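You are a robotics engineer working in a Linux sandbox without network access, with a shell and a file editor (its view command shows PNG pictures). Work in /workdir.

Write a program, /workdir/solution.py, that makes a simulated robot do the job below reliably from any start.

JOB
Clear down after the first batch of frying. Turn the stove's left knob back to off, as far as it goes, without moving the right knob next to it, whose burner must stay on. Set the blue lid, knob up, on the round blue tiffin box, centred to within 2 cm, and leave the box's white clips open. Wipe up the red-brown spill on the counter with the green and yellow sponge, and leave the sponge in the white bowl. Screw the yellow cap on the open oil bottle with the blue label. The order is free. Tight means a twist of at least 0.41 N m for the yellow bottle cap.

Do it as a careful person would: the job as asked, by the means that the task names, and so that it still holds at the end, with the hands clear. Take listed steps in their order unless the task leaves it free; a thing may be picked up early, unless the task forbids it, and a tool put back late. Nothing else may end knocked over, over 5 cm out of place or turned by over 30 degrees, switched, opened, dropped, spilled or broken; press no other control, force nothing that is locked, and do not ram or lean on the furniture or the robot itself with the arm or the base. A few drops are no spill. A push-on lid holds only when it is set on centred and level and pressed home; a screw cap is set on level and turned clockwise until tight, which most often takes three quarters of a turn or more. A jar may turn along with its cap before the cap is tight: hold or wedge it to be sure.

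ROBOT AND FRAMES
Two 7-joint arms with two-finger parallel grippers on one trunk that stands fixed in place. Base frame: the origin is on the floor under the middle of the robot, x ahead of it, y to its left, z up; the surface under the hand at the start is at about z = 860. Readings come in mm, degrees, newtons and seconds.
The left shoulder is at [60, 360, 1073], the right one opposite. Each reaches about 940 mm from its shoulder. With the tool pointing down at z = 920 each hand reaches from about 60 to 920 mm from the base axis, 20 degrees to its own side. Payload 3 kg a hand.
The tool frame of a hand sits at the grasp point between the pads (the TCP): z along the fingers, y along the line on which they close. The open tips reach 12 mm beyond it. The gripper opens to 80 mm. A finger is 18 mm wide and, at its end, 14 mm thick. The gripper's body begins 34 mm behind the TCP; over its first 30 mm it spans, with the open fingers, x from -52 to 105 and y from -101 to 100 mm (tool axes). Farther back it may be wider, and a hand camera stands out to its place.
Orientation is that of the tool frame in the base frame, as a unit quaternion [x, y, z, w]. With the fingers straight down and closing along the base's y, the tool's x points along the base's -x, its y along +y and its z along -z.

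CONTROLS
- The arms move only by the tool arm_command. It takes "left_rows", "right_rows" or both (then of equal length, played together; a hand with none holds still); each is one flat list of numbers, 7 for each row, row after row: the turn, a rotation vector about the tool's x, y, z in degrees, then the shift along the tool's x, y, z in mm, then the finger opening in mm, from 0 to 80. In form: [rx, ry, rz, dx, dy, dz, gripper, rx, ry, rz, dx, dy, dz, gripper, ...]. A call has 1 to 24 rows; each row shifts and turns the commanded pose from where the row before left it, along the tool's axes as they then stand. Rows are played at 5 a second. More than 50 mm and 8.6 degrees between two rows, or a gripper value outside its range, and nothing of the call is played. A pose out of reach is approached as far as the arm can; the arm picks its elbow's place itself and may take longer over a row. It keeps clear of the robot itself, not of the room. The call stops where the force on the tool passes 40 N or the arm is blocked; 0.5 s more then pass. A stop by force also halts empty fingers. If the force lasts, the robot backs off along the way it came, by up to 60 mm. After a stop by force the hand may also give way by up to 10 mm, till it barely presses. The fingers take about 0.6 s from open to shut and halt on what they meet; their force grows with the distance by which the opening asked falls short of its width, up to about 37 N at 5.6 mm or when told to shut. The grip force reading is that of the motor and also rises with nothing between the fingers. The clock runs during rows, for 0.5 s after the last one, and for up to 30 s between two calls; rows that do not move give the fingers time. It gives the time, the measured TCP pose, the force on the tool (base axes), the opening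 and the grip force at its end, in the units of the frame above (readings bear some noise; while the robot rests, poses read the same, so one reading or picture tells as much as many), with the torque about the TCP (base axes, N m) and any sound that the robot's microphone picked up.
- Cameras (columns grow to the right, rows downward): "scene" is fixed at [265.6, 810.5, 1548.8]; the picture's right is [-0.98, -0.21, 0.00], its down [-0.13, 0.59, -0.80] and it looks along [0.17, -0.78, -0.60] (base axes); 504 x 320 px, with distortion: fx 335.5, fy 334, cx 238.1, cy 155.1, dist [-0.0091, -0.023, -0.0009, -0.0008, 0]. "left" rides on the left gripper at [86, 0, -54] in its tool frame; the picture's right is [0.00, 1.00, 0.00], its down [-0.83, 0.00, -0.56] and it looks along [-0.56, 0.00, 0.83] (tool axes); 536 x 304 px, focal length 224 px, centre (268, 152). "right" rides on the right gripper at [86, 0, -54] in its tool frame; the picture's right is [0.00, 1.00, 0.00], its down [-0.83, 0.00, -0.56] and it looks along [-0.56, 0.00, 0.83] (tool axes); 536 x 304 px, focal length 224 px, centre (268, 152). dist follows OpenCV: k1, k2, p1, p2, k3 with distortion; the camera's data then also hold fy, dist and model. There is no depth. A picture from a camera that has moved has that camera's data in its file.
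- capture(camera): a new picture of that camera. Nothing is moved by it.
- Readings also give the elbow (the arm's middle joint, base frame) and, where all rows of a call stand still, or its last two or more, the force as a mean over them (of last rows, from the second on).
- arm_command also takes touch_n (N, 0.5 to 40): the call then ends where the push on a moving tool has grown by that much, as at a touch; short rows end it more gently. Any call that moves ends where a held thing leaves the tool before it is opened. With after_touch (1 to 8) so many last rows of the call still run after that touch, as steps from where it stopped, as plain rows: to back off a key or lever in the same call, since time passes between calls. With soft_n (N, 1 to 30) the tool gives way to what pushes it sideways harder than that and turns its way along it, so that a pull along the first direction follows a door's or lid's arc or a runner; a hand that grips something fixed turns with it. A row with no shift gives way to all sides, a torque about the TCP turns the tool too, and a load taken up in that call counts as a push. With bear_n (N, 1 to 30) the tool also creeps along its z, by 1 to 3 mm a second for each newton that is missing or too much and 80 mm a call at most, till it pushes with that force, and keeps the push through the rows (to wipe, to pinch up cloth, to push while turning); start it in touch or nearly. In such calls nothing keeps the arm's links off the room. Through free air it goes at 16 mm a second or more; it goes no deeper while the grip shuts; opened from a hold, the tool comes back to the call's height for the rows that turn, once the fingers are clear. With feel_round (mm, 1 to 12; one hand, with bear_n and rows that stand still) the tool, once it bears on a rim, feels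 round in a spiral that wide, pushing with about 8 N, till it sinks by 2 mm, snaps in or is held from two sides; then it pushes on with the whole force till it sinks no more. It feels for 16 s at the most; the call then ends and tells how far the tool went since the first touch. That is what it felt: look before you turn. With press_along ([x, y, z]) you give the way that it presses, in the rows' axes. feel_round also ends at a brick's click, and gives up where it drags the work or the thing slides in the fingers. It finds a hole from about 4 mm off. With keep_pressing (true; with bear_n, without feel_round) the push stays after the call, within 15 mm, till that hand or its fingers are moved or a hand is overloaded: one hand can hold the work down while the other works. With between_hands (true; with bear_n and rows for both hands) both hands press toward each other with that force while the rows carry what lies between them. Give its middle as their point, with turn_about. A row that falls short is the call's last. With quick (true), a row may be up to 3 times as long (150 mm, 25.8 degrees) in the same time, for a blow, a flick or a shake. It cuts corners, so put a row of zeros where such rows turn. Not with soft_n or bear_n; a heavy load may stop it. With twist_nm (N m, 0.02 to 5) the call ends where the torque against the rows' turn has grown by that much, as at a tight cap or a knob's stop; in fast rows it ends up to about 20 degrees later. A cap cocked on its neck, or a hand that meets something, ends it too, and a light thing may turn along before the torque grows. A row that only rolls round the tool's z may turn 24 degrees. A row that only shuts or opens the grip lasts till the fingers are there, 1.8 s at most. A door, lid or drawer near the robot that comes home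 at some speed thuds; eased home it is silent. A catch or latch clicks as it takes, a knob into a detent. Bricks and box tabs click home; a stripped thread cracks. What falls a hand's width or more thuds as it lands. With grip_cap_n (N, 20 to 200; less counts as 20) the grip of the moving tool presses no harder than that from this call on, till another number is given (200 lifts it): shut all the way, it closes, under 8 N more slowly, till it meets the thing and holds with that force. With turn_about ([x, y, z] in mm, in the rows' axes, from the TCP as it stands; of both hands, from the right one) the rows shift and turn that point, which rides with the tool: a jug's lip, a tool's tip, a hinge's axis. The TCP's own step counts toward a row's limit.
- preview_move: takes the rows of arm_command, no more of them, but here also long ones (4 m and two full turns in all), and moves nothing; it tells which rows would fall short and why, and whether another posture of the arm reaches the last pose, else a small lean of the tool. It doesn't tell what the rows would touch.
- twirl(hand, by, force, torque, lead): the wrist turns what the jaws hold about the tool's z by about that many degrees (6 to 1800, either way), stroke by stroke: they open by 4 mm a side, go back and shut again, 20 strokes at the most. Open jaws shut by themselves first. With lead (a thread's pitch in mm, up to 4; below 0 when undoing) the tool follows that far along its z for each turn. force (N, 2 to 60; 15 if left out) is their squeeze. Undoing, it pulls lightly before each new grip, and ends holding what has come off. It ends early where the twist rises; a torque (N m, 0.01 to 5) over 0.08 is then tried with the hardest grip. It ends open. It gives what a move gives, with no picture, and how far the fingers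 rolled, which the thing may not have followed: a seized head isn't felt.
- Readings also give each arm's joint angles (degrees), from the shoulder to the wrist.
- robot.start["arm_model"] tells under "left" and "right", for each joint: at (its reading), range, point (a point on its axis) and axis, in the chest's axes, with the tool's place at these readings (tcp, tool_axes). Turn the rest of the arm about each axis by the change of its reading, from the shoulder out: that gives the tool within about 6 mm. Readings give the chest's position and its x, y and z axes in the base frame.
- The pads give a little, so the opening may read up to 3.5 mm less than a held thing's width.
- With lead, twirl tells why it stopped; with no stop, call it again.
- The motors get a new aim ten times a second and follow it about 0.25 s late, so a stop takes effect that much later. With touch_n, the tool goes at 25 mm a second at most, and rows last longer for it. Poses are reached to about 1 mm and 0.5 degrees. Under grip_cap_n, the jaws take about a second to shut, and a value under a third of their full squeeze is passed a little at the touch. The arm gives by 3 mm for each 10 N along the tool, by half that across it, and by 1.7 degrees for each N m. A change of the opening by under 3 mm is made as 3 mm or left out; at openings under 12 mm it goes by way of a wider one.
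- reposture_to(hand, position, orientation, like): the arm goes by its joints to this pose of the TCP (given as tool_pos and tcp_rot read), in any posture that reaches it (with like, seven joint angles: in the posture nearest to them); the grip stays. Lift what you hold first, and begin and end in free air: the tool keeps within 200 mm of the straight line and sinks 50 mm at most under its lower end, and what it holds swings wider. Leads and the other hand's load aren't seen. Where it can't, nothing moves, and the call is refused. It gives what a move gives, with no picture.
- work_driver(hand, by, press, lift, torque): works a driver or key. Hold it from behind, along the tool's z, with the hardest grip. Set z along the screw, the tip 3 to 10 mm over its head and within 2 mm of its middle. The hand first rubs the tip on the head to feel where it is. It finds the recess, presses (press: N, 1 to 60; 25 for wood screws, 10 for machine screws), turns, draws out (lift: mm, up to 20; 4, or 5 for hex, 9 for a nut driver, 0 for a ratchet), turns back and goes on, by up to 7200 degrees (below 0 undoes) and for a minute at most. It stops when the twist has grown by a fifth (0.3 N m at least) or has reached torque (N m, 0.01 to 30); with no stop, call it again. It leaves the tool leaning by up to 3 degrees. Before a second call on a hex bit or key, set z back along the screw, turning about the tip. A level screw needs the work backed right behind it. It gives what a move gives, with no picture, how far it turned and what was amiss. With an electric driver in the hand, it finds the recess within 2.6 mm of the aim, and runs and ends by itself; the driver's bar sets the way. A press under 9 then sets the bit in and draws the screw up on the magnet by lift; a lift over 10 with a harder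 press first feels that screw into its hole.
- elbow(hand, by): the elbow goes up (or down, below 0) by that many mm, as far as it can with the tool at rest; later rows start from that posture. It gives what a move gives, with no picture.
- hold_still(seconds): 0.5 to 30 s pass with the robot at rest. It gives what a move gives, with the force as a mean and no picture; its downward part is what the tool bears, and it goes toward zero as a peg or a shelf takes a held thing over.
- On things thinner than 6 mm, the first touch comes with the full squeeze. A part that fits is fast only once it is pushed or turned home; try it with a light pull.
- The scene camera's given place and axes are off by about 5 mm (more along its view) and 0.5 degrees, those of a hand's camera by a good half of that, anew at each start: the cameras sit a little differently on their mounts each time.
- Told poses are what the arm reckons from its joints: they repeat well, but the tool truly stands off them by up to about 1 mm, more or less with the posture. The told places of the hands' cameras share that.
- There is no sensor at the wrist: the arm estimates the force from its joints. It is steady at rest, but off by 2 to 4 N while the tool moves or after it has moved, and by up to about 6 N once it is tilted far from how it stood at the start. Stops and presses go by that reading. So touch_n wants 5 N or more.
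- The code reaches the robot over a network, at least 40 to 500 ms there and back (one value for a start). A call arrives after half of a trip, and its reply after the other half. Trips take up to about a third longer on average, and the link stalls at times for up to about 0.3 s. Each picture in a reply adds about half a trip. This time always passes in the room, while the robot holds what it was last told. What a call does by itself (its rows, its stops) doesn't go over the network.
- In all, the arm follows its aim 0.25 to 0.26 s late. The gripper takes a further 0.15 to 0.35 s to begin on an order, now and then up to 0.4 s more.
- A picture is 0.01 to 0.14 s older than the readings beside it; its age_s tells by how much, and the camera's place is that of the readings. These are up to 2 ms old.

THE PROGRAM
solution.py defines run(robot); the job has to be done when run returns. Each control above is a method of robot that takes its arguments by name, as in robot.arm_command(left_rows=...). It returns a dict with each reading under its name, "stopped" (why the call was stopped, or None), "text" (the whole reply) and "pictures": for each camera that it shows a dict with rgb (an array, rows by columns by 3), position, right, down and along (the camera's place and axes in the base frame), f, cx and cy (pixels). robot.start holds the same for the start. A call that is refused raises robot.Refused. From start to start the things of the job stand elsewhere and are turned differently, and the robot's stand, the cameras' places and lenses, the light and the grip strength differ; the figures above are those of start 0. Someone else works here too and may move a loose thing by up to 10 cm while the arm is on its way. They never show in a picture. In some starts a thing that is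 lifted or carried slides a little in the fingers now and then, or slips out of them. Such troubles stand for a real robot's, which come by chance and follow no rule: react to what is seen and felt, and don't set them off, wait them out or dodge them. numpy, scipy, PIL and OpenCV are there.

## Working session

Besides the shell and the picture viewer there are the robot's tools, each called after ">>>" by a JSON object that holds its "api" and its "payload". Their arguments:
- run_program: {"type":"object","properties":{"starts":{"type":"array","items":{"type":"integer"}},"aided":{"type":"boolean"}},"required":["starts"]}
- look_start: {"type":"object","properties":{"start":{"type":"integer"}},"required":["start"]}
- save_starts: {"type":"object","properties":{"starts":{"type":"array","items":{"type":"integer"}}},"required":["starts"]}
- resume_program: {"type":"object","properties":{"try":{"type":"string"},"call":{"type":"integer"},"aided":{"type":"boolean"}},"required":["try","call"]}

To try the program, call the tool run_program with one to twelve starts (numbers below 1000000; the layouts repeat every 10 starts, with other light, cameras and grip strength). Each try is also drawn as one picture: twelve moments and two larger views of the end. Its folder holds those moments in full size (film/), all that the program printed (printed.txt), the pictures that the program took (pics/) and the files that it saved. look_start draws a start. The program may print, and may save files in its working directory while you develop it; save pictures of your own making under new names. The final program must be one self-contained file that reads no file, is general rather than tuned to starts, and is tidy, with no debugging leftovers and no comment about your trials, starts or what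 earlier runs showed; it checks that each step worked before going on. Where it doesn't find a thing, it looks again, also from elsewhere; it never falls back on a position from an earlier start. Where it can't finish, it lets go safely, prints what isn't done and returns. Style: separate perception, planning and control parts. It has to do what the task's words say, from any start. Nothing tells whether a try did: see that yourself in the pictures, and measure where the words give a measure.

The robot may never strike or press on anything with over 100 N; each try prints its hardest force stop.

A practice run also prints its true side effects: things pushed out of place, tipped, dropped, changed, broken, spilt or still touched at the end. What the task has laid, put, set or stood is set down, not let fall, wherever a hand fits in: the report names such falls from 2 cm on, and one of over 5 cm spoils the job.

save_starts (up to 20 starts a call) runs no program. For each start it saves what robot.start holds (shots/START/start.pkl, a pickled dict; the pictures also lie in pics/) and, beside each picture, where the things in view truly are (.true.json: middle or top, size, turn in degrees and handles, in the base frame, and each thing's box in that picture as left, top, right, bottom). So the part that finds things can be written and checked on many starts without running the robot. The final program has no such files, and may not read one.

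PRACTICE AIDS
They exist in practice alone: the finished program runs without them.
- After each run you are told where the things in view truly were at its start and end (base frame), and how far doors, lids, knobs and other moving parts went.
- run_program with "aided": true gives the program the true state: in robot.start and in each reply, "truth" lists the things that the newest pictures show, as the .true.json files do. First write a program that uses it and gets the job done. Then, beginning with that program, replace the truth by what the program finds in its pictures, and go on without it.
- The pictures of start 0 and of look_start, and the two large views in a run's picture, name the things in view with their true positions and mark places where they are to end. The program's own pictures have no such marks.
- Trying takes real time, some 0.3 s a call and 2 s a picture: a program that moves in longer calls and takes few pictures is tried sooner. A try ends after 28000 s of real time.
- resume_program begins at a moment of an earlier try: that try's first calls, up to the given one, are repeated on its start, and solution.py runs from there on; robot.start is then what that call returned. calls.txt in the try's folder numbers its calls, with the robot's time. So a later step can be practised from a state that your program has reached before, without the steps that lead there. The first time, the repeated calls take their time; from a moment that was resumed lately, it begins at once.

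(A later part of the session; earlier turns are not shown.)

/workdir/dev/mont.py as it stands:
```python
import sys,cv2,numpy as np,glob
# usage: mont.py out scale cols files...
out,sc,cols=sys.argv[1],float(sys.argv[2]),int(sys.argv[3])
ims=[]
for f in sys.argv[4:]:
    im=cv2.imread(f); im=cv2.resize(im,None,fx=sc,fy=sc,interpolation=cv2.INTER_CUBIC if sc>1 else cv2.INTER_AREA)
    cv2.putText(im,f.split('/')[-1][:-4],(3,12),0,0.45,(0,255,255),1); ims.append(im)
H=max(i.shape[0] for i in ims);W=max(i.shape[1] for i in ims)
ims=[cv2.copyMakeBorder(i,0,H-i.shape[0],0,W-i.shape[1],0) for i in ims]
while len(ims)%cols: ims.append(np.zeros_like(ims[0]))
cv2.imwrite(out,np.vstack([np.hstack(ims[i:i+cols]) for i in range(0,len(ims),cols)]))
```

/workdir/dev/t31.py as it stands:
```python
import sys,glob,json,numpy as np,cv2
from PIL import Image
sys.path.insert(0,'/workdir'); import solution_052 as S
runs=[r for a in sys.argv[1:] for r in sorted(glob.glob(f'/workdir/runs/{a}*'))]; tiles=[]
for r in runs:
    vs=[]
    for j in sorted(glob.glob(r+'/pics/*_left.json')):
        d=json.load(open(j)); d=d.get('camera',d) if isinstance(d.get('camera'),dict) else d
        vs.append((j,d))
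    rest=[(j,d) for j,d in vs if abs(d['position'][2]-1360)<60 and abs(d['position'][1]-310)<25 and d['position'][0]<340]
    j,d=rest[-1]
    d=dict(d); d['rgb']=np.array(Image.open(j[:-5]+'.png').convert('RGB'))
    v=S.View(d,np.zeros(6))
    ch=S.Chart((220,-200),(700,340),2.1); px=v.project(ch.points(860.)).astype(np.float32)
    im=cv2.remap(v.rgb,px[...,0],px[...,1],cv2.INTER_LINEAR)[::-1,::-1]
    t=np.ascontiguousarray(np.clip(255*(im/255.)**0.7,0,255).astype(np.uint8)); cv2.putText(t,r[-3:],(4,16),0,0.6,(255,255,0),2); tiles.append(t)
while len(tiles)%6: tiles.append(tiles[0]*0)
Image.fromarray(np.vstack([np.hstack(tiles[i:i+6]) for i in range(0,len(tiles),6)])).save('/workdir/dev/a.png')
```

>>> {"api": "run_program", "payload": {"starts": [2000,2001,2002,2003,2004,2005,2006,2007,2008,2009,2013,2017]}}

```text
start 2000: the program ran to its end; ended at 411 s after 222 calls; force stops 0; side effects: none; picture: runs/077_start2000/film.png
truly, at the start (base frame, mm): left stove knob middle [934.0, 5.0, 906.0], turned to 90.0 degrees (shut 0.0, open 170.0); tiffin lid middle [325.0, 308.0, 879.0], turned 164.0 degrees; blue tiffin box middle [626.0, 216.0, 903.0], turned -175.0 degrees; sponge middle [319.0, 7.0, 876.0]; mixing bowl top [385.0, -388.0, 868.0], turned -125.0 degrees; blue oil bottle middle [406.0, -117.0, 961.0], turned -8.0 degrees; right stove knob middle [934.0, -85.0, 906.0], turned to 90.0 degrees (shut 0.0, open 170.0); side tiffin clip middle [528.0, 200.0, 906.0], turned to 100.0 degrees (shut 0.0, open 100.0); back tiffin clip middle [694.0, 144.0, 906.0], turned to 100.0 degrees (shut 0.0, open 100.0); front tiffin clip middle [667.0, 307.0, 906.0], turned to 100.0 degrees (shut 0.0, open 100.0); kadai pan middle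 [674.0, -240.0, 908.0], turned -90.0 degrees; mustard cup middle [602.0, -401.0, 885.0], turned -90.0 degrees; spice spoon middle [687.0, -481.0, 907.0], turned -110.0 degrees; coriander cup middle [663.0, -411.0, 885.0], turned -90.0 degrees; cumin cup middle [563.0, -449.0, 885.0], turned -90.0 degrees; chilli cup middle [624.0, -459.0, 885.0], turned -90.0 degrees
truly, at the end (base frame, mm): left stove knob middle [934.0, 5.0, 906.0], turned to -0.0 degrees (shut 0.0, open 170.0); tiffin lid middle [628.0, 216.0, 960.0], turned 164.0 degrees; blue tiffin box middle [626.0, 216.0, 903.0], turned -175.0 degrees; sponge middle [385.0, -388.0, 900.0]; mixing bowl top [385.0, -388.0, 868.0], turned -125.0 degrees; blue oil bottle middle [406.0, -116.0, 961.0], turned -14.0 degrees; right stove knob middle [934.0, -85.0, 906.0], turned to 90.0 degrees (shut 0.0, open 170.0); yellow bottle cap middle [406.0, -116.0, 1057.0], turned -173.0 degrees; cereal bowl middle [385.0, -388.0, 894.0], turned -125.0 degrees; side tiffin clip middle [528.0, 200.0, 906.0], turned to 100.0 degrees (shut 0.0, open 100.0)
truly, parts that move: left stove knob turns from 0 (shut) to 170 (open) degrees: 90 at the start, -0 to 90 on the way, -0 at the end; right stove knob turns from 0 (shut) to 170 (open) degrees: 90 at the start, 90 to 90 on the way, 90 at the end; side tiffin clip turns from 0 (shut) to 100 (open) degrees: 100 at the start, 100 to 100 on the way, 100 at the end; back tiffin clip turns from 0 (shut) to 100 (open) degrees: 100 at the start, 100 to 100 on the way, 100 at the end; front tiffin clip turns from 0 (shut) to 100 (open) degrees: 100 at the start, 100 to 100 on the way, 100 at the end; left counter cupboard door turns from 0 (shut) to 108 (open) degrees: 0 at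 the start, 0 to 0 on the way, 0 at the end; top counter unit drawer slides from 0 (shut) to 475 (open) mm: 0 at the start, 0 to 0 on the way, 0 at the end
Done: calibrate the hand cameras.
Done: turn the left knob off.
Done: wipe up the spill.
Done: leave the sponge in the bowl.
Done: screw the cap on the oil bottle.
Done: put back what was in the way.
Done: set the lid on the box.
Done: leave the box's clips open.

start 2001: the program ran to its end; ended at 458 s after 237 calls; force stops 0; side effects: none; picture: runs/077_start2001/film.png
truly, at the start (base frame, mm): left stove knob middle [934.0, 55.0, 906.0], turned to 90.0 degrees (shut 0.0, open 170.0); tiffin lid middle [320.0, 211.0, 879.0], turned 171.0 degrees; blue tiffin box middle [570.0, 243.0, 903.0], turned 57.0 degrees; sponge middle [318.0, 76.0, 876.0]; mixing bowl top [396.0, -414.0, 868.0], turned 163.0 degrees; blue oil bottle middle [314.0, -173.0, 961.0], turned 41.0 degrees; right stove knob middle [934.0, -35.0, 906.0], turned to 90.0 degrees (shut 0.0, open 170.0); front tiffin clip middle [615.0, 154.0, 906.0], turned to 100.0 degrees (shut 0.0, open 100.0); side tiffin clip middle [619.0, 330.0, 906.0], turned to 100.0 degrees (shut 0.0, open 100.0); back tiffin clip middle [471.0, 235.0, 906.0], turned to 100.0 degrees (shut 0.0, open 100.0); mustard cup middle [602.0, -351.0, 885.0], turned -90.0 degrees; kadai pan middle [674.0, -190.0, 908.0], turned -90.0 degrees; cumin cup middle [563.0, -399.0, 885.0], turned -90.0 degrees; coriander cup middle [663.0, -361.0, 885.0], turned -90.0 degrees
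truly, at the end (base frame, mm): left stove knob middle [934.0, 55.0, 906.0], turned to -0.0 degrees (shut 0.0, open 170.0); tiffin lid middle [573.0, 242.0, 960.0], turned 171.0 degrees; blue tiffin box middle [570.0, 243.0, 903.0], turned 57.0 degrees; sponge middle [396.0, -414.0, 900.0]; mixing bowl top [396.0, -414.0, 868.0], turned 163.0 degrees; blue oil bottle middle [313.0, -173.0, 961.0], turned 45.0 degrees; right stove knob middle [934.0, -35.0, 906.0], turned to 90.0 degrees (shut 0.0, open 170.0); yellow bottle cap middle [313.0, -173.0, 1057.0], turned -69.0 degrees; back tiffin clip middle [471.0, 235.0, 906.0], turned to 100.0 degrees (shut 0.0, open 100.0); cereal bowl middle [396.0, -414.0, 894.0], turned 163.0 degrees
truly, parts that move: left stove knob turns from 0 (shut) to 170 (open) degrees: 90 at the start, -0 to 90 on the way, -0 at the end; right stove knob turns from 0 (shut) to 170 (open) degrees: 90 at the start, 90 to 90 on the way, 90 at the end; front tiffin clip turns from 0 (shut) to 100 (open) degrees: 100 at the start, 100 to 100 on the way, 100 at the end; side tiffin clip turns from 0 (shut) to 100 (open) degrees: 100 at the start, 100 to 100 on the way, 100 at the end; back tiffin clip turns from 0 (shut) to 100 (open) degrees: 100 at the start, 100 to 100 on the way, 100 at the end; left counter cupboard door turns from 0 (shut) to 108 (open) degrees: 0 at the start, 0 to 0 on the way, 0 at the end; top counter unit drawer slides from 0 (shut) to 475 (open) mm: 0 at the start, 0 to 0 on the way, 0 at the end
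Done: calibrate the hand cameras.
Done: turn the left knob off.
Done: wipe up the spill.
Done: leave the sponge in the bowl.
Done: screw the cap on the oil bottle.
Done: put back what was in the way.
Done: set the lid on the box.
Done: leave the box's clips open.

start 2002: the program ran to its end; ended at 398 s after 213 calls; force stops 0; side effects: none; picture: runs/077_start2002/film.png
truly, at the start (base frame, mm): left stove knob middle [934.0, 105.0, 906.0], turned to 90.0 degrees (shut 0.0, open 170.0); tiffin lid middle [455.0, 273.0, 879.0], turned -45.0 degrees; blue tiffin box middle [762.0, 283.0, 903.0], turned 23.0 degrees; sponge middle [387.0, 59.0, 876.0]; blue oil bottle middle [436.0, -71.0, 961.0], turned 99.0 degrees; right stove knob middle [934.0, 15.0, 906.0], turned to 90.0 degrees (shut 0.0, open 170.0); kadai pan middle [674.0, -140.0, 908.0], turned -90.0 degrees; mustard cup middle [602.0, -301.0, 885.0], turned -90.0 degrees; coriander cup middle [663.0, -311.0, 885.0], turned -90.0 degrees; cumin cup middle [562.0, -350.0, 885.0], turned -90.0 degrees; chilli cup middle [624.0, -359.0, 885.0], turned -90.0 degrees; spice spoon middle [687.0, -381.0, 907.0], turned -110.0 degrees; round spice box middle [624.0, -359.0, 890.0], turned -90.0 degrees; back tiffin clip middle [675.0, 331.0, 906.0], turned to 100.0 degrees (shut 0.0, open 100.0); salt jar lid middle [879.0, -156.0, 967.0], turned -90.0 degrees; turmeric cup middle [685.0, -369.0, 885.0], turned -90.0 degrees
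truly, at the end (base frame, mm): left stove knob middle [934.0, 105.0, 906.0], turned to -0.0 degrees (shut 0.0, open 170.0); tiffin lid middle [764.0, 283.0, 960.0], turned -45.0 degrees; blue tiffin box middle [762.0, 283.0, 903.0], turned 23.0 degrees; sponge middle [345.0, -339.0, 900.0]; mixing bowl top [345.0, -338.0, 868.0], turned 9.0 degrees; blue oil bottle middle [435.0, -71.0, 961.0], turned 102.0 degrees; right stove knob middle [934.0, 15.0, 906.0], turned to 90.0 degrees (shut 0.0, open 170.0); yellow bottle cap middle [435.0, -71.0, 1057.0], turned -85.0 degrees; cereal bowl middle [345.0, -338.0, 894.0], turned 9.0 degrees
truly, parts that move: left stove knob turns from 0 (shut) to 170 (open) degrees: 90 at the start, -0 to 90 on the way, -0 at the end; right stove knob turns from 0 (shut) to 170 (open) degrees: 90 at the start, 90 to 90 on the way, 90 at the end; back tiffin clip turns from 0 (shut) to 100 (open) degrees: 100 at the start, 100 to 100 on the way, 100 at the end; front tiffin clip turns from 0 (shut) to 100 (open) degrees: 100 at the start, 100 to 100 on the way, 100 at the end; side tiffin clip turns from 0 (shut) to 100 (open) degrees: 100 at the start, 100 to 100 on the way, 100 at the end; left counter cupboard door turns from 0 (shut) to 108 (open) degrees: 0 at the start, 0 to 0 on the way, 0 at the end
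Done: calibrate the hand cameras.
Done: turn the left knob off.
Done: wipe up the spill.
Done: leave the sponge in the bowl.
Done: screw the cap on the oil bottle.
Done: put back what was in the way.
Done: set the lid on the box.
Done: leave the box's clips open.

start 2003: the program ran to its end; ended at 430 s after 225 calls; force stops 0; side effects: none; picture: runs/077_start2003/film.png
truly, at the start (base frame, mm): left stove knob middle [934.0, 105.0, 906.0], turned to 90.0 degrees (shut 0.0, open 170.0); tiffin lid middle [386.0, 390.0, 879.0], turned 142.0 degrees; blue tiffin box middle [730.0, 315.0, 903.0], turned 83.0 degrees; sponge middle [362.0, 72.0, 876.0]; mixing bowl top [410.0, -331.0, 868.0], turned 5.0 degrees; blue oil bottle middle [412.0, -147.0, 961.0], turned -31.0 degrees; right stove knob middle [934.0, 15.0, 906.0], turned to 90.0 degrees (shut 0.0, open 170.0); cereal bowl middle [410.0, -331.0, 894.0], turned 5.0 degrees; mustard cup middle [602.0, -301.0, 885.0], turned -90.0 degrees; kadai pan middle [674.0, -140.0, 908.0], turned -90.0 degrees; cumin cup middle [563.0, -349.0, 885.0], turned -90.0 degrees; back tiffin clip middle [645.0, 264.0, 906.0], turned to 100.0 degrees (shut 0.0, open 100.0); coriander cup middle [663.0, -311.0, 885.0], turned -90.0 degrees; chilli cup middle [624.0, -359.0, 885.0], turned -90.0 degrees; round spice box middle [624.0, -359.0, 890.0], turned -90.0 degrees; spice spoon middle [687.0, -381.0, 907.0], turned -110.0 degrees
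truly, at the end (base frame, mm): left stove knob middle [934.0, 105.0, 906.0], turned to -0.0 degrees (shut 0.0, open 170.0); tiffin lid middle [730.0, 316.0, 960.0], turned 141.0 degrees; blue tiffin box middle [730.0, 315.0, 903.0], turned 83.0 degrees; sponge middle [410.0, -331.0, 901.0]; mixing bowl top [410.0, -331.0, 868.0], turned 5.0 degrees; blue oil bottle middle [412.0, -147.0, 961.0], turned -32.0 degrees; right stove knob middle [934.0, 15.0, 906.0], turned to 90.0 degrees (shut 0.0, open 170.0); yellow bottle cap middle [412.0, -147.0, 1057.0], turned -70.0 degrees; cereal bowl middle [410.0, -331.0, 894.0], turned 5.0 degrees
truly, parts that move: left stove knob turns from 0 (shut) to 170 (open) degrees: 90 at the start, -0 to 90 on the way, -0 at the end; right stove knob turns from 0 (shut) to 170 (open) degrees: 90 at the start, 90 to 90 on the way, 90 at the end; back tiffin clip turns from 0 (shut) to 100 (open) degrees: 100 at the start, 100 to 100 on the way, 100 at the end; side tiffin clip turns from 0 (shut) to 100 (open) degrees: 100 at the start, 100 to 100 on the way, 100 at the end; front tiffin clip turns from 0 (shut) to 100 (open) degrees: 100 at the start, 100 to 100 on the way, 100 at the end; left counter cupboard door turns from 0 (shut) to 108 (open) degrees: 0 at the start, 0 to 0 on the way, 0 at the end
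Done: calibrate the hand cameras.
Done: turn the left knob off.
Done: wipe up the spill.
Done: leave the sponge in the bowl.
Done: screw the cap on the oil bottle.
Done: put back what was in the way.
Done: set the lid on the box.
Done: leave the box's clips open.

start 2004: the program ran to its end; ended at 491 s after 217 calls; force stops 0; side effects: none; picture: runs/077_start2004/film.png
truly, at the start (base frame, mm): left stove knob middle [934.0, 5.0, 906.0], turned to 90.0 degrees (shut 0.0, open 170.0); tiffin lid middle [349.0, 285.0, 879.0], turned -93.0 degrees; blue tiffin box middle [568.0, 132.0, 903.0], turned -3.0 degrees; sponge middle [275.0, 72.0, 876.0]; mixing bowl top [397.0, -372.0, 868.0], turned 93.0 degrees; blue oil bottle middle [454.0, -218.0, 961.0], turned -115.0 degrees; right stove knob middle [934.0, -85.0, 906.0], turned to 90.0 degrees (shut 0.0, open 170.0); front tiffin clip middle [513.0, 49.0, 906.0], turned to 100.0 degrees (shut 0.0, open 100.0); back tiffin clip middle [512.0, 214.0, 906.0], turned to 100.0 degrees (shut 0.0, open 100.0); side tiffin clip middle [668.0, 133.0, 906.0], turned to 100.0 degrees (shut 0.0, open 100.0); cereal bowl middle [397.0, -372.0, 894.0], turned 93.0 degrees; kadai pan middle [674.0, -240.0, 908.0], turned -90.0 degrees; mustard cup middle [602.0, -401.0, 885.0], turned -90.0 degrees; cumin cup middle [563.0, -449.0, 885.0], turned -90.0 degrees; coriander cup middle [663.0, -411.0, 885.0], turned -90.0 degrees; chilli cup middle [624.0, -459.0, 885.0], turned -90.0 degrees
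truly, at the end (base frame, mm): left stove knob middle [934.0, 5.0, 906.0], turned to -0.0 degrees (shut 0.0, open 170.0); tiffin lid middle [569.0, 132.0, 960.0], turned -93.0 degrees; blue tiffin box middle [568.0, 132.0, 903.0], turned -3.0 degrees; sponge middle [396.0, -372.0, 900.0]; mixing bowl top [397.0, -372.0, 868.0], turned 93.0 degrees; blue oil bottle middle [455.0, -218.0, 961.0], turned -120.0 degrees; right stove knob middle [934.0, -85.0, 906.0], turned to 90.0 degrees (shut 0.0, open 170.0); yellow bottle cap middle [455.0, -218.0, 1057.0], turned -84.0 degrees; cereal bowl middle [397.0, -372.0, 894.0], turned 93.0 degrees; back tiffin clip middle [512.0, 214.0, 906.0], turned to 100.0 degrees (shut 0.0, open 100.0)
truly, parts that move: left stove knob turns from 0 (shut) to 170 (open) degrees: 90 at the start, -0 to 90 on the way, -0 at the end; right stove knob turns from 0 (shut) to 170 (open) degrees: 90 at the start, 90 to 90 on the way, 90 at the end; front tiffin clip turns from 0 (shut) to 100 (open) degrees: 100 at the start, 100 to 100 on the way, 100 at the end; back tiffin clip turns from 0 (shut) to 100 (open) degrees: 100 at the start, 100 to 100 on the way, 100 at the end; side tiffin clip turns from 0 (shut) to 100 (open) degrees: 100 at the start, 100 to 100 on the way, 100 at the end; left counter cupboard door turns from 0 (shut) to 108 (open) degrees: 0 at the start, 0 to 0 on the way, 0 at the end; top counter unit drawer slides from 0 (shut) to 475 (open) mm: 0 at the start, 0 to 0 on the way, 0 at the end
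Done: calibrate the hand cameras.
Done: turn the left knob off.
Done: wipe up the spill.
Done: leave the sponge in the bowl.
Done: screw the cap on the oil bottle.
Done: put back what was in the way.
Done: set the lid on the box.
Done: leave the box's clips open.

start 2005: the program ran to its end; ended at 410 s after 216 calls; force stops 0; side effects: none; picture: runs/077_start2005/film.png
truly, at the start (base frame, mm): left stove knob middle [934.0, 55.0, 906.0], turned to 90.0 degrees (shut 0.0, open 170.0); tiffin lid middle [309.0, 357.0, 879.0], turned 19.0 degrees; blue tiffin box middle [668.0, 266.0, 903.0], turned -76.0 degrees; sponge middle [365.0, 98.0, 876.0]; mixing bowl top [317.0, -397.0, 868.0], turned -38.0 degrees; blue oil bottle middle [314.0, -169.0, 961.0], turned -83.0 degrees; right stove knob middle [934.0, -35.0, 906.0], turned to 90.0 degrees (shut 0.0, open 170.0); front tiffin clip middle [572.0, 294.0, 906.0], turned to 100.0 degrees (shut 0.0, open 100.0); side tiffin clip middle [698.0, 171.0, 906.0], turned to 100.0 degrees (shut 0.0, open 100.0); back tiffin clip middle [730.0, 344.0, 906.0], turned to 100.0 degrees (shut 0.0, open 100.0); kadai pan middle [674.0, -190.0, 908.0], turned -90.0 degrees; semolina plate middle [665.0, 480.0, 873.0], turned -90.0 degrees
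truly, at the end (base frame, mm): left stove knob middle [934.0, 55.0, 906.0], turned to -0.0 degrees (shut 0.0, open 170.0); tiffin lid middle [669.0, 266.0, 960.0], turned 19.0 degrees; blue tiffin box middle [668.0, 266.0, 903.0], turned -76.0 degrees; sponge middle [316.0, -396.0, 900.0]; mixing bowl top [317.0, -397.0, 868.0], turned -38.0 degrees; blue oil bottle middle [313.0, -167.0, 961.0], turned -78.0 degrees; right stove knob middle [934.0, -35.0, 906.0], turned to 90.0 degrees (shut 0.0, open 170.0); yellow bottle cap middle [313.0, -167.0, 1057.0], turned -83.0 degrees; cereal bowl middle [317.0, -397.0, 894.0], turned -38.0 degrees; front tiffin clip middle [572.0, 294.0, 906.0], turned to 100.0 degrees (shut 0.0, open 100.0)
truly, parts that move: left stove knob turns from 0 (shut) to 170 (open) degrees: 90 at the start, -0 to 90 on the way, -0 at the end; right stove knob turns from 0 (shut) to 170 (open) degrees: 90 at the start, 90 to 90 on the way, 90 at the end; front tiffin clip turns from 0 (shut) to 100 (open) degrees: 100 at the start, 100 to 100 on the way, 100 at the end; side tiffin clip turns from 0 (shut) to 100 (open) degrees: 100 at the start, 100 to 100 on the way, 100 at the end; back tiffin clip turns from 0 (shut) to 100 (open) degrees: 100 at the start, 100 to 100 on the way, 100 at the end; left counter cupboard door turns from 0 (shut) to 108 (open) degrees: 0 at the start, 0 to 0 on the way, 0 at the end; top counter unit drawer slides from 0 (shut) to 475 (open) mm: 0 at the start, 0 to 0 on the way, 0 at the end
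Done: calibrate the hand cameras.
Done: turn the left knob off.
Done: wipe up the spill.
Done: leave the sponge in the bowl.
Done: screw the cap on the oil bottle.
Done: put back what was in the way.
Done: set the lid on the box.
Done: leave the box's clips open.

start 2006: the program ran to its end; ended at 462 s after 219 calls; force stops 0; side effects: none; picture: runs/077_start2006/film.png
truly, at the start (base frame, mm): left stove knob middle [934.0, 105.0, 906.0], turned to 90.0 degrees (shut 0.0, open 170.0); tiffin lid middle [314.0, 291.0, 879.0], turned -148.0 degrees; blue tiffin box middle [515.0, 253.0, 903.0], turned 20.0 degrees; sponge middle [320.0, 96.0, 876.0]; mixing bowl top [353.0, -352.0, 868.0], turned -15.0 degrees; blue oil bottle middle [475.0, -112.0, 961.0], turned -87.0 degrees; right stove knob middle [934.0, 15.0, 906.0], turned to 90.0 degrees (shut 0.0, open 170.0); back tiffin clip middle [430.0, 305.0, 906.0], turned to 100.0 degrees (shut 0.0, open 100.0); front tiffin clip middle [498.0, 155.0, 906.0], turned to 100.0 degrees (shut 0.0, open 100.0); side tiffin clip middle [606.0, 294.0, 906.0], turned to 100.0 degrees (shut 0.0, open 100.0); kadai pan middle [674.0, -140.0, 908.0], turned -90.0 degrees; salt jar lid middle [879.0, -156.0, 967.0], turned -90.0 degrees; mustard cup middle [602.0, -301.0, 885.0], turned -90.0 degrees; coriander cup middle [663.0, -311.0, 885.0], turned -90.0 degrees; spice spoon middle [687.0, -381.0, 907.0], turned -110.0 degrees; cumin cup middle [562.0, -350.0, 885.0], turned -90.0 degrees
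truly, at the end (base frame, mm): left stove knob middle [934.0, 105.0, 906.0], turned to -0.0 degrees (shut 0.0, open 170.0); tiffin lid middle [515.0, 252.0, 960.0], turned -148.0 degrees; blue tiffin box middle [515.0, 253.0, 903.0], turned 20.0 degrees; sponge middle [353.0, -353.0, 900.0]; mixing bowl top [353.0, -352.0, 868.0], turned -15.0 degrees; blue oil bottle middle [477.0, -113.0, 961.0], turned -81.0 degrees; right stove knob middle [934.0, 15.0, 906.0], turned to 90.0 degrees (shut 0.0, open 170.0); yellow bottle cap middle [477.0, -113.0, 1057.0], turned -73.0 degrees; cereal bowl middle [353.0, -352.0, 894.0], turned -15.0 degrees; front tiffin clip middle [498.0, 155.0, 906.0], turned to 100.0 degrees (shut 0.0, open 100.0)
truly, parts that move: left stove knob turns from 0 (shut) to 170 (open) degrees: 90 at the start, -0 to 90 on the way, -0 at the end; right stove knob turns from 0 (shut) to 170 (open) degrees: 90 at the start, 90 to 90 on the way, 90 at the end; back tiffin clip turns from 0 (shut) to 100 (open) degrees: 100 at the start, 100 to 100 on the way, 100 at the end; front tiffin clip turns from 0 (shut) to 100 (open) degrees: 100 at the start, 100 to 100 on the way, 100 at the end; side tiffin clip turns from 0 (shut) to 100 (open) degrees: 100 at the start, 100 to 100 on the way, 100 at the end; left counter cupboard door turns from 0 (shut) to 108 (open) degrees: 0 at the start, 0 to 0 on the way, 0 at the end
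Done: calibrate the hand cameras.
Done: turn the left knob off.
Done: wipe up the spill.
Done: leave the sponge in the bowl.
Done: screw the cap on the oil bottle.
Done: put back what was in the way.
Done: set the lid on the box.
Done: leave the box's clips open.

start 2007: the program ran to its end; ended at 478 s after 278 calls; force stops 0; side effects: none; picture: runs/077_start2007/film.png
truly, at the start (base frame, mm): left stove knob middle [934.0, 105.0, 906.0], turned to 90.0 degrees (shut 0.0, open 170.0); tiffin lid middle [385.0, 274.0, 879.0], turned 87.0 degrees; blue tiffin box middle [599.0, 272.0, 903.0], turned 19.0 degrees; sponge middle [311.0, 110.0, 876.0]; blue oil bottle middle [358.0, -104.0, 961.0], turned -94.0 degrees; right stove knob middle [934.0, 15.0, 906.0], turned to 90.0 degrees (shut 0.0, open 170.0); front tiffin clip middle [580.0, 174.0, 906.0], turned to 100.0 degrees (shut 0.0, open 100.0); side tiffin clip middle [691.0, 311.0, 906.0], turned to 100.0 degrees (shut 0.0, open 100.0); back tiffin clip middle [515.0, 326.0, 906.0], turned to 100.0 degrees (shut 0.0, open 100.0); kadai pan middle [674.0, -140.0, 908.0], turned -90.0 degrees; mustard cup middle [602.0, -301.0, 885.0], turned -90.0 degrees; spice spoon middle [687.0, -381.0, 907.0], turned -110.0 degrees; coriander cup middle [663.0, -311.0, 885.0], turned -90.0 degrees; cumin cup middle [562.0, -350.0, 885.0], turned -90.0 degrees; chilli cup middle [624.0, -359.0, 885.0], turned -90.0 degrees; round spice box middle [624.0, -359.0, 890.0], turned -90.0 degrees
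truly, at the end (base frame, mm): left stove knob middle [934.0, 105.0, 906.0], turned to -0.0 degrees (shut 0.0, open 170.0); tiffin lid middle [602.0, 273.0, 960.0], turned 77.0 degrees; blue tiffin box middle [599.0, 272.0, 903.0], turned 19.0 degrees; sponge middle [318.0, -317.0, 901.0]; mixing bowl top [318.0, -315.0, 868.0], turned -141.0 degrees; blue oil bottle middle [358.0, -104.0, 961.0], turned -95.0 degrees; right stove knob middle [934.0, 15.0, 906.0], turned to 90.0 degrees (shut 0.0, open 170.0); yellow bottle cap middle [358.0, -104.0, 1057.0], turned -97.0 degrees; cereal bowl middle [318.0, -315.0, 894.0], turned -141.0 degrees; back tiffin clip middle [515.0, 326.0, 906.0], turned to 100.0 degrees (shut 0.0, open 100.0)
truly, parts that move: left stove knob turns from 0 (shut) to 170 (open) degrees: 90 at the start, -0 to 90 on the way, -0 at the end; right stove knob turns from 0 (shut) to 170 (open) degrees: 90 at the start, 90 to 90 on the way, 90 at the end; front tiffin clip turns from 0 (shut) to 100 (open) degrees: 100 at the start, 100 to 100 on the way, 100 at the end; side tiffin clip turns from 0 (shut) to 100 (open) degrees: 100 at the start, 100 to 100 on the way, 100 at the end; back tiffin clip turns from 0 (shut) to 100 (open) degrees: 100 at the start, 100 to 100 on the way, 100 at the end; left counter cupboard door turns from 0 (shut) to 108 (open) degrees: 0 at the start, 0 to 0 on the way, 0 at the end
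Done: calibrate the hand cameras.
Done: turn the left knob off.
Done: wipe up the spill.
Done: leave the sponge in the bowl.
Done: screw the cap on the oil bottle.
Done: put back what was in the way.
Trying to set the lid on the box: the lid slipped out of the left hand.
Done: set the lid on the box.
Done: leave the box's clips open.

start 2008: the program ran to its end; ended at 477 s after 231 calls; force stops 0; side effects: none; picture: runs/077_start2008/film.png
truly, at the start (base frame, mm): left stove knob middle [934.0, 105.0, 906.0], turned to 90.0 degrees (shut 0.0, open 170.0); tiffin lid middle [401.0, 318.0, 879.0], turned 81.0 degrees; blue tiffin box middle [658.0, 301.0, 903.0], turned -18.0 degrees; sponge middle [306.0, 165.0, 876.0]; mixing bowl top [416.0, -320.0, 868.0], turned 95.0 degrees; blue oil bottle middle [400.0, -71.0, 961.0], turned -170.0 degrees; right stove knob middle [934.0, 15.0, 906.0], turned to 90.0 degrees (shut 0.0, open 170.0); front tiffin clip middle [584.0, 234.0, 906.0], turned to 100.0 degrees (shut 0.0, open 100.0); kadai pan middle [674.0, -140.0, 908.0], turned -90.0 degrees; mustard cup middle [602.0, -301.0, 885.0], turned -90.0 degrees; cumin cup middle [562.0, -350.0, 885.0], turned -90.0 degrees; coriander cup middle [663.0, -311.0, 885.0], turned -90.0 degrees; back tiffin clip middle [624.0, 394.0, 906.0], turned to 100.0 degrees (shut 0.0, open 100.0); spice spoon middle [687.0, -381.0, 907.0], turned -110.0 degrees; chilli cup middle [624.0, -359.0, 885.0], turned -90.0 degrees; round spice box middle [624.0, -359.0, 890.0], turned -90.0 degrees
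truly, at the end (base frame, mm): left stove knob middle [934.0, 105.0, 906.0], turned to -0.0 degrees (shut 0.0, open 170.0); tiffin lid middle [659.0, 301.0, 960.0], turned 81.0 degrees; blue tiffin box middle [658.0, 301.0, 903.0], turned -18.0 degrees; sponge middle [415.0, -320.0, 900.0]; mixing bowl top [416.0, -320.0, 868.0], turned 95.0 degrees; blue oil bottle middle [400.0, -71.0, 961.0], turned -167.0 degrees; right stove knob middle [934.0, 15.0, 906.0], turned to 90.0 degrees (shut 0.0, open 170.0); yellow bottle cap middle [400.0, -71.0, 1057.0], turned -81.0 degrees; cereal bowl middle [416.0, -320.0, 894.0], turned 95.0 degrees; front tiffin clip middle [584.0, 234.0, 906.0], turned to 100.0 degrees (shut 0.0, open 100.0)
truly, parts that move: left stove knob turns from 0 (shut) to 170 (open) degrees: 90 at the start, -0 to 90 on the way, -0 at the end; right stove knob turns from 0 (shut) to 170 (open) degrees: 90 at the start, 90 to 90 on the way, 90 at the end; front tiffin clip turns from 0 (shut) to 100 (open) degrees: 100 at the start, 100 to 100 on the way, 100 at the end; back tiffin clip turns from 0 (shut) to 100 (open) degrees: 100 at the start, 100 to 100 on the way, 100 at the end; side tiffin clip turns from 0 (shut) to 100 (open) degrees: 100 at the start, 100 to 100 on the way, 100 at the end; left counter cupboard door turns from 0 (shut) to 108 (open) degrees: 0 at the start, 0 to 0 on the way, 0 at the end
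Done: calibrate the hand cameras.
Done: turn the left knob off.
Done: wipe up the spill.
Done: leave the sponge in the bowl.
Done: screw the cap on the oil bottle.
Done: put back what was in the way.
Done: set the lid on the box.
Done: leave the box's clips open.

start 2009: the program ran to its end; ended at 437 s after 231 calls; force stops 0; side effects: none; picture: runs/077_start2009/film.png
truly, at the start (base frame, mm): left stove knob middle [934.0, 105.0, 906.0], turned to 90.0 degrees (shut 0.0, open 170.0); tiffin lid middle [441.0, 279.0, 879.0], turned -94.0 degrees; blue tiffin box middle [428.0, 489.0, 903.0], turned 39.0 degrees; sponge middle [364.0, 93.0, 876.0]; mixing bowl top [330.0, -183.0, 868.0], turned -83.0 degrees; blue oil bottle middle [451.0, -49.0, 961.0], turned 92.0 degrees; right stove knob middle [934.0, 15.0, 906.0], turned to 90.0 degrees (shut 0.0, open 170.0); kadai pan middle [674.0, -140.0, 908.0], turned -90.0 degrees; mustard cup middle [602.0, -301.0, 885.0], turned -90.0 degrees; front tiffin clip middle [444.0, 391.0, 906.0], turned to 100.0 degrees (shut 0.0, open 100.0); coriander cup middle [663.0, -311.0, 885.0], turned -90.0 degrees; spice spoon middle [687.0, -381.0, 907.0], turned -110.0 degrees; cumin cup middle [562.0, -350.0, 885.0], turned -90.0 degrees; chilli cup middle [624.0, -359.0, 885.0], turned -90.0 degrees; salt jar lid middle [879.0, -156.0, 967.0], turned -90.0 degrees; round spice box middle [624.0, -359.0, 890.0], turned -90.0 degrees
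truly, at the end (base frame, mm): left stove knob middle [934.0, 105.0, 906.0], turned to -0.0 degrees (shut 0.0, open 170.0); tiffin lid middle [430.0, 489.0, 960.0], turned -84.0 degrees; blue tiffin box middle [428.0, 489.0, 903.0], turned 39.0 degrees; sponge middle [329.0, -182.0, 900.0]; mixing bowl top [330.0, -183.0, 868.0], turned -83.0 degrees; blue oil bottle middle [451.0, -49.0, 961.0], turned 92.0 degrees; right stove knob middle [934.0, 15.0, 906.0], turned to 90.0 degrees (shut 0.0, open 170.0); yellow bottle cap middle [451.0, -49.0, 1057.0], turned -55.0 degrees; front tiffin clip middle [444.0, 391.0, 906.0], turned to 100.0 degrees (shut 0.0, open 100.0); cereal bowl middle [330.0, -183.0, 894.0], turned -83.0 degrees; back tiffin clip middle [331.0, 511.0, 906.0], turned to 100.0 degrees (shut 0.0, open 100.0)
truly, parts that move: left stove knob turns from 0 (shut) to 170 (open) degrees: 90 at the start, -0 to 90 on the way, -0 at the end; right stove knob turns from 0 (shut) to 170 (open) degrees: 90 at the start, 90 to 90 on the way, 90 at the end; front tiffin clip turns from 0 (shut) to 100 (open) degrees: 100 at the start, 100 to 100 on the way, 100 at the end; back tiffin clip turns from 0 (shut) to 100 (open) degrees: 100 at the start, 100 to 100 on the way, 100 at the end; side tiffin clip turns from 0 (shut) to 100 (open) degrees: 100 at the start, 100 to 100 on the way, 100 at the end; left counter cupboard door turns from 0 (shut) to 108 (open) degrees: 0 at the start, 0 to 0 on the way, 0 at the end; top counter unit drawer slides from 0 (shut) to 475 (open) mm: 0 at the start, 0 to 0 on the way, 0 at the end
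Done: calibrate the hand cameras.
Done: turn the left knob off.
Done: wipe up the spill.
Done: leave the sponge in the bowl.
Done: screw the cap on the oil bottle.
Done: put back what was in the way.
Done: set the lid on the box.
Done: leave the box's clips open.

start 2013: the program ran to its end; ended at 437 s after 219 calls; force stops 0; side effects: none; picture: runs/077_start2013/film.png
truly, at the start (base frame, mm): left stove knob middle [934.0, 105.0, 906.0], turned to 90.0 degrees (shut 0.0, open 170.0); tiffin lid middle [386.0, 390.0, 879.0], turned 142.0 degrees; blue tiffin box middle [730.0, 315.0, 903.0], turned 83.0 degrees; sponge middle [362.0, 72.0, 876.0]; blue oil bottle middle [412.0, -147.0, 961.0], turned -31.0 degrees; right stove knob middle [934.0, 15.0, 906.0], turned to 90.0 degrees (shut 0.0, open 170.0); kadai pan middle [674.0, -140.0, 908.0], turned -90.0 degrees; mustard cup middle [602.0, -301.0, 885.0], turned -90.0 degrees; back tiffin clip middle [645.0, 264.0, 906.0], turned to 100.0 degrees (shut 0.0, open 100.0); spice spoon middle [687.0, -381.0, 907.0], turned -110.0 degrees; coriander cup middle [663.0, -311.0, 885.0], turned -90.0 degrees; cumin cup middle [562.0, -350.0, 885.0], turned -90.0 degrees; chilli cup middle [624.0, -359.0, 885.0], turned -90.0 degrees; salt jar lid middle [879.0, -156.0, 967.0], turned -90.0 degrees; round spice box middle [624.0, -359.0, 890.0], turned -90.0 degrees; turmeric cup middle [685.0, -369.0, 885.0], turned -90.0 degrees
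truly, at the end (base frame, mm): left stove knob middle [934.0, 105.0, 906.0], turned to -0.0 degrees (shut 0.0, open 170.0); tiffin lid middle [733.0, 314.0, 960.0], turned 140.0 degrees; blue tiffin box middle [730.0, 315.0, 903.0], turned 83.0 degrees; sponge middle [410.0, -330.0, 900.0]; mixing bowl top [410.0, -331.0, 868.0], turned 4.0 degrees; blue oil bottle middle [413.0, -147.0, 961.0], turned -33.0 degrees; right stove knob middle [934.0, 15.0, 906.0], turned to 90.0 degrees (shut 0.0, open 170.0); yellow bottle cap middle [413.0, -147.0, 1057.0], turned -102.0 degrees; cereal bowl middle [410.0, -331.0, 894.0], turned 4.0 degrees
truly, parts that move: left stove knob turns from 0 (shut) to 170 (open) degrees: 90 at the start, -0 to 90 on the way, -0 at the end; right stove knob turns from 0 (shut) to 170 (open) degrees: 90 at the start, 90 to 90 on the way, 90 at the end; back tiffin clip turns from 0 (shut) to 100 (open) degrees: 100 at the start, 100 to 100 on the way, 100 at the end; side tiffin clip turns from 0 (shut) to 100 (open) degrees: 100 at the start, 100 to 100 on the way, 100 at the end; front tiffin clip turns from 0 (shut) to 100 (open) degrees: 100 at the start, 100 to 100 on the way, 100 at the end; left counter cupboard door turns from 0 (shut) to 108 (open) degrees: 0 at the start, 0 to 0 on the way, 0 at the end; top counter unit drawer slides from 0 (shut) to 475 (open) mm: 0 at the start, 0 to 0 on the way, 0 at the end; second counter unit drawer slides from 0 (shut) to 475 (open) mm: 0 at the start, 0 to 0 on the way, 0 at the end
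Done: calibrate the hand cameras.
Done: turn the left knob off.
Done: wipe up the spill.
Done: leave the sponge in the bowl.
Done: screw the cap on the oil bottle.
Done: put back what was in the way.
Trying to set the lid on the box: the lid slipped out of the left hand.
Done: set the lid on the box.
Done: leave the box's clips open.

start 2017: the program ran to its end; ended at 528 s after 265 calls; force stops 0; side effects: none; picture: runs/077_start2017/film.png
truly, at the start (base frame, mm): left stove knob middle [934.0, 105.0, 906.0], turned to 90.0 degrees (shut 0.0, open 170.0); tiffin lid middle [385.0, 274.0, 879.0], turned 87.0 degrees; blue tiffin box middle [599.0, 272.0, 903.0], turned 19.0 degrees; sponge middle [311.0, 110.0, 876.0]; mixing bowl top [318.0, -315.0, 868.0], turned -141.0 degrees; blue oil bottle middle [358.0, -104.0, 961.0], turned -94.0 degrees; right stove knob middle [934.0, 15.0, 906.0], turned to 90.0 degrees (shut 0.0, open 170.0); back tiffin clip middle [515.0, 326.0, 906.0], turned to 100.0 degrees (shut 0.0, open 100.0); mustard cup middle [602.0, -301.0, 885.0], turned -90.0 degrees; kadai pan middle [674.0, -140.0, 908.0], turned -90.0 degrees; front tiffin clip middle [580.0, 174.0, 906.0], turned to 100.0 degrees (shut 0.0, open 100.0); cumin cup middle [563.0, -349.0, 885.0], turned -90.0 degrees; cereal bowl middle [318.0, -315.0, 894.0], turned -141.0 degrees; coriander cup middle [663.0, -311.0, 885.0], turned -90.0 degrees; chilli cup middle [624.0, -359.0, 885.0], turned -90.0 degrees; round spice box middle [624.0, -359.0, 890.0], turned -90.0 degrees
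truly, at the end (base frame, mm): left stove knob middle [934.0, 105.0, 906.0], turned to -0.0 degrees (shut 0.0, open 170.0); tiffin lid middle [600.0, 271.0, 960.0], turned 87.0 degrees; blue tiffin box middle [599.0, 272.0, 903.0], turned 19.0 degrees; sponge middle [317.0, -316.0, 901.0]; mixing bowl top [318.0, -315.0, 868.0], turned -141.0 degrees; blue oil bottle middle [357.0, -104.0, 961.0], turned -98.0 degrees; right stove knob middle [934.0, 15.0, 906.0], turned to 90.0 degrees (shut 0.0, open 170.0); yellow bottle cap middle [357.0, -104.0, 1057.0], turned -93.0 degrees; cereal bowl middle [318.0, -315.0, 894.0], turned -141.0 degrees; back tiffin clip middle [515.0, 326.0, 906.0], turned to 100.0 degrees (shut 0.0, open 100.0)
truly, parts that move: left stove knob turns from 0 (shut) to 170 (open) degrees: 90 at the start, -0 to 90 on the way, -0 at the end; right stove knob turns from 0 (shut) to 170 (open) degrees: 90 at the start, 90 to 90 on the way, 90 at the end; back tiffin clip turns from 0 (shut) to 100 (open) degrees: 100 at the start, 100 to 100 on the way, 100 at the end; front tiffin clip turns from 0 (shut) to 100 (open) degrees: 100 at the start, 100 to 100 on the way, 100 at the end; side tiffin clip turns from 0 (shut) to 100 (open) degrees: 100 at the start, 100 to 100 on the way, 100 at the end; left counter cupboard door turns from 0 (shut) to 108 (open) degrees: 0 at the start, 0 to 0 on the way, 0 at the end
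Done: calibrate the hand cameras.
Done: turn the left knob off.
Done: wipe up the spill.
Done: leave the sponge in the bowl.
Done: screw the cap on the oil bottle.
Done: put back what was in the way.
Done: set the lid on the box.
Done: leave the box's clips open.
```

```bash
cd /workdir && python dev/t31.py 077 && cmp solution.py runs/077_start2017/solution.py && echo same; grep -c . solution.py; grep -nE "truth|open\(|pickle|imwrite|\.save\(|start [0-9]|TODO|debug" solution.py | head; python dev/mont.py dev/b.png 0.5 4 $(for r in runs/077_start*; do ls $r/film/11_*; done)
```

```text
same
1599
1329:    def ease_open(self, opening):
1606:        arm.ease_open(GRIPS[name].wide)
1844:    holder.ease_open(GRIPS["bottle"].wide)
```

View /workdir/dev/a.png

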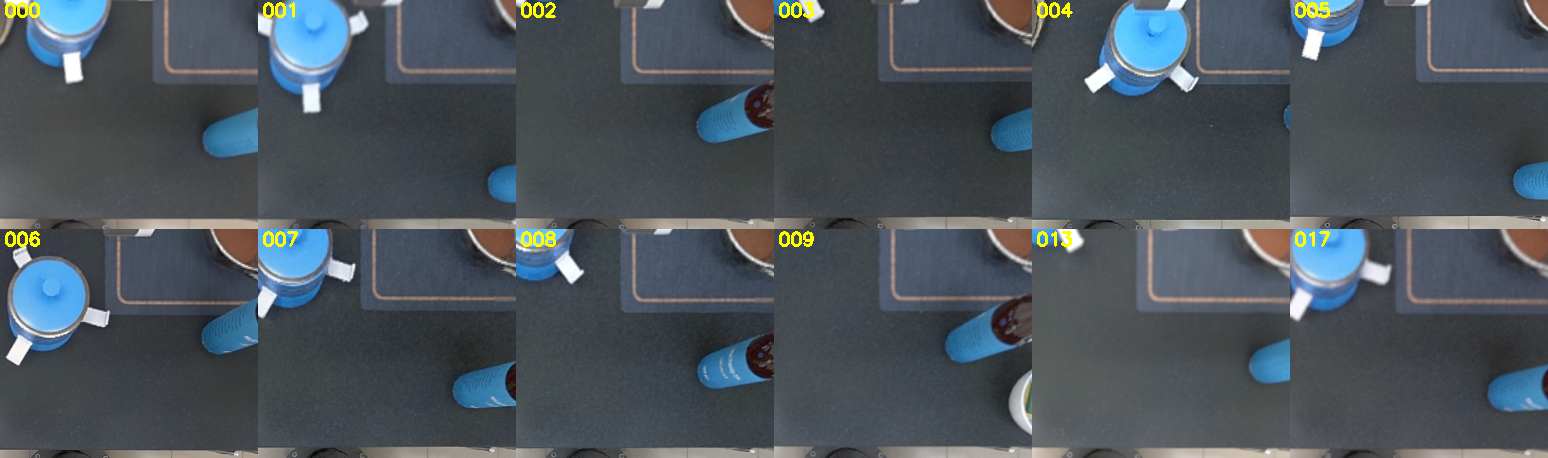

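View /workdir/dev/b.png

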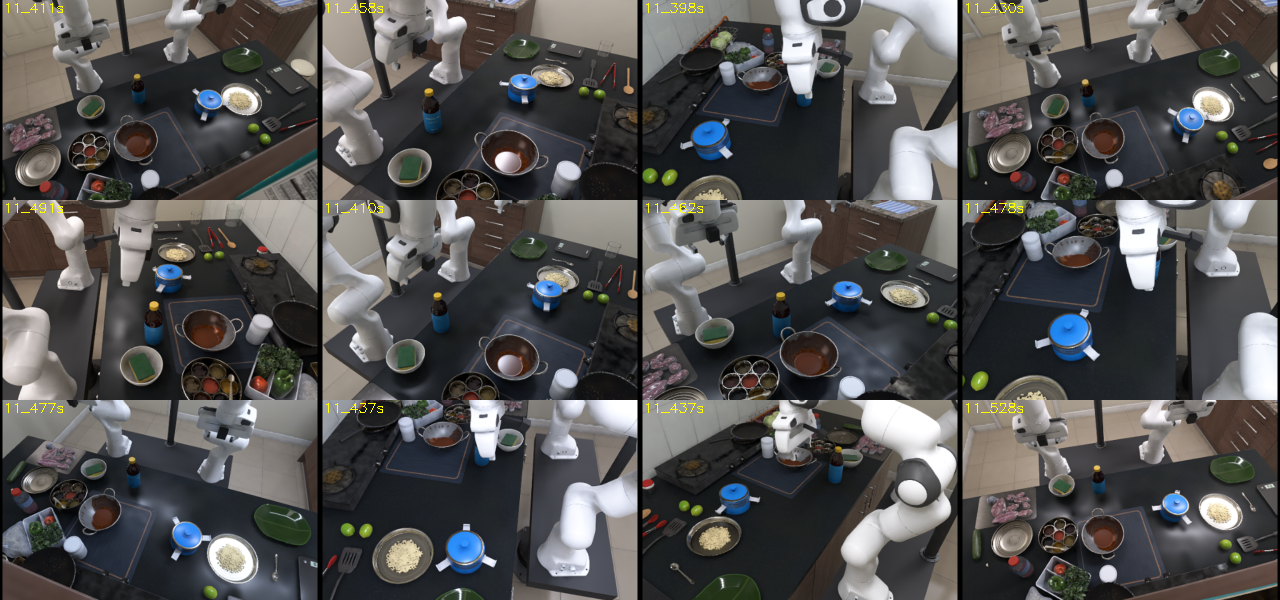

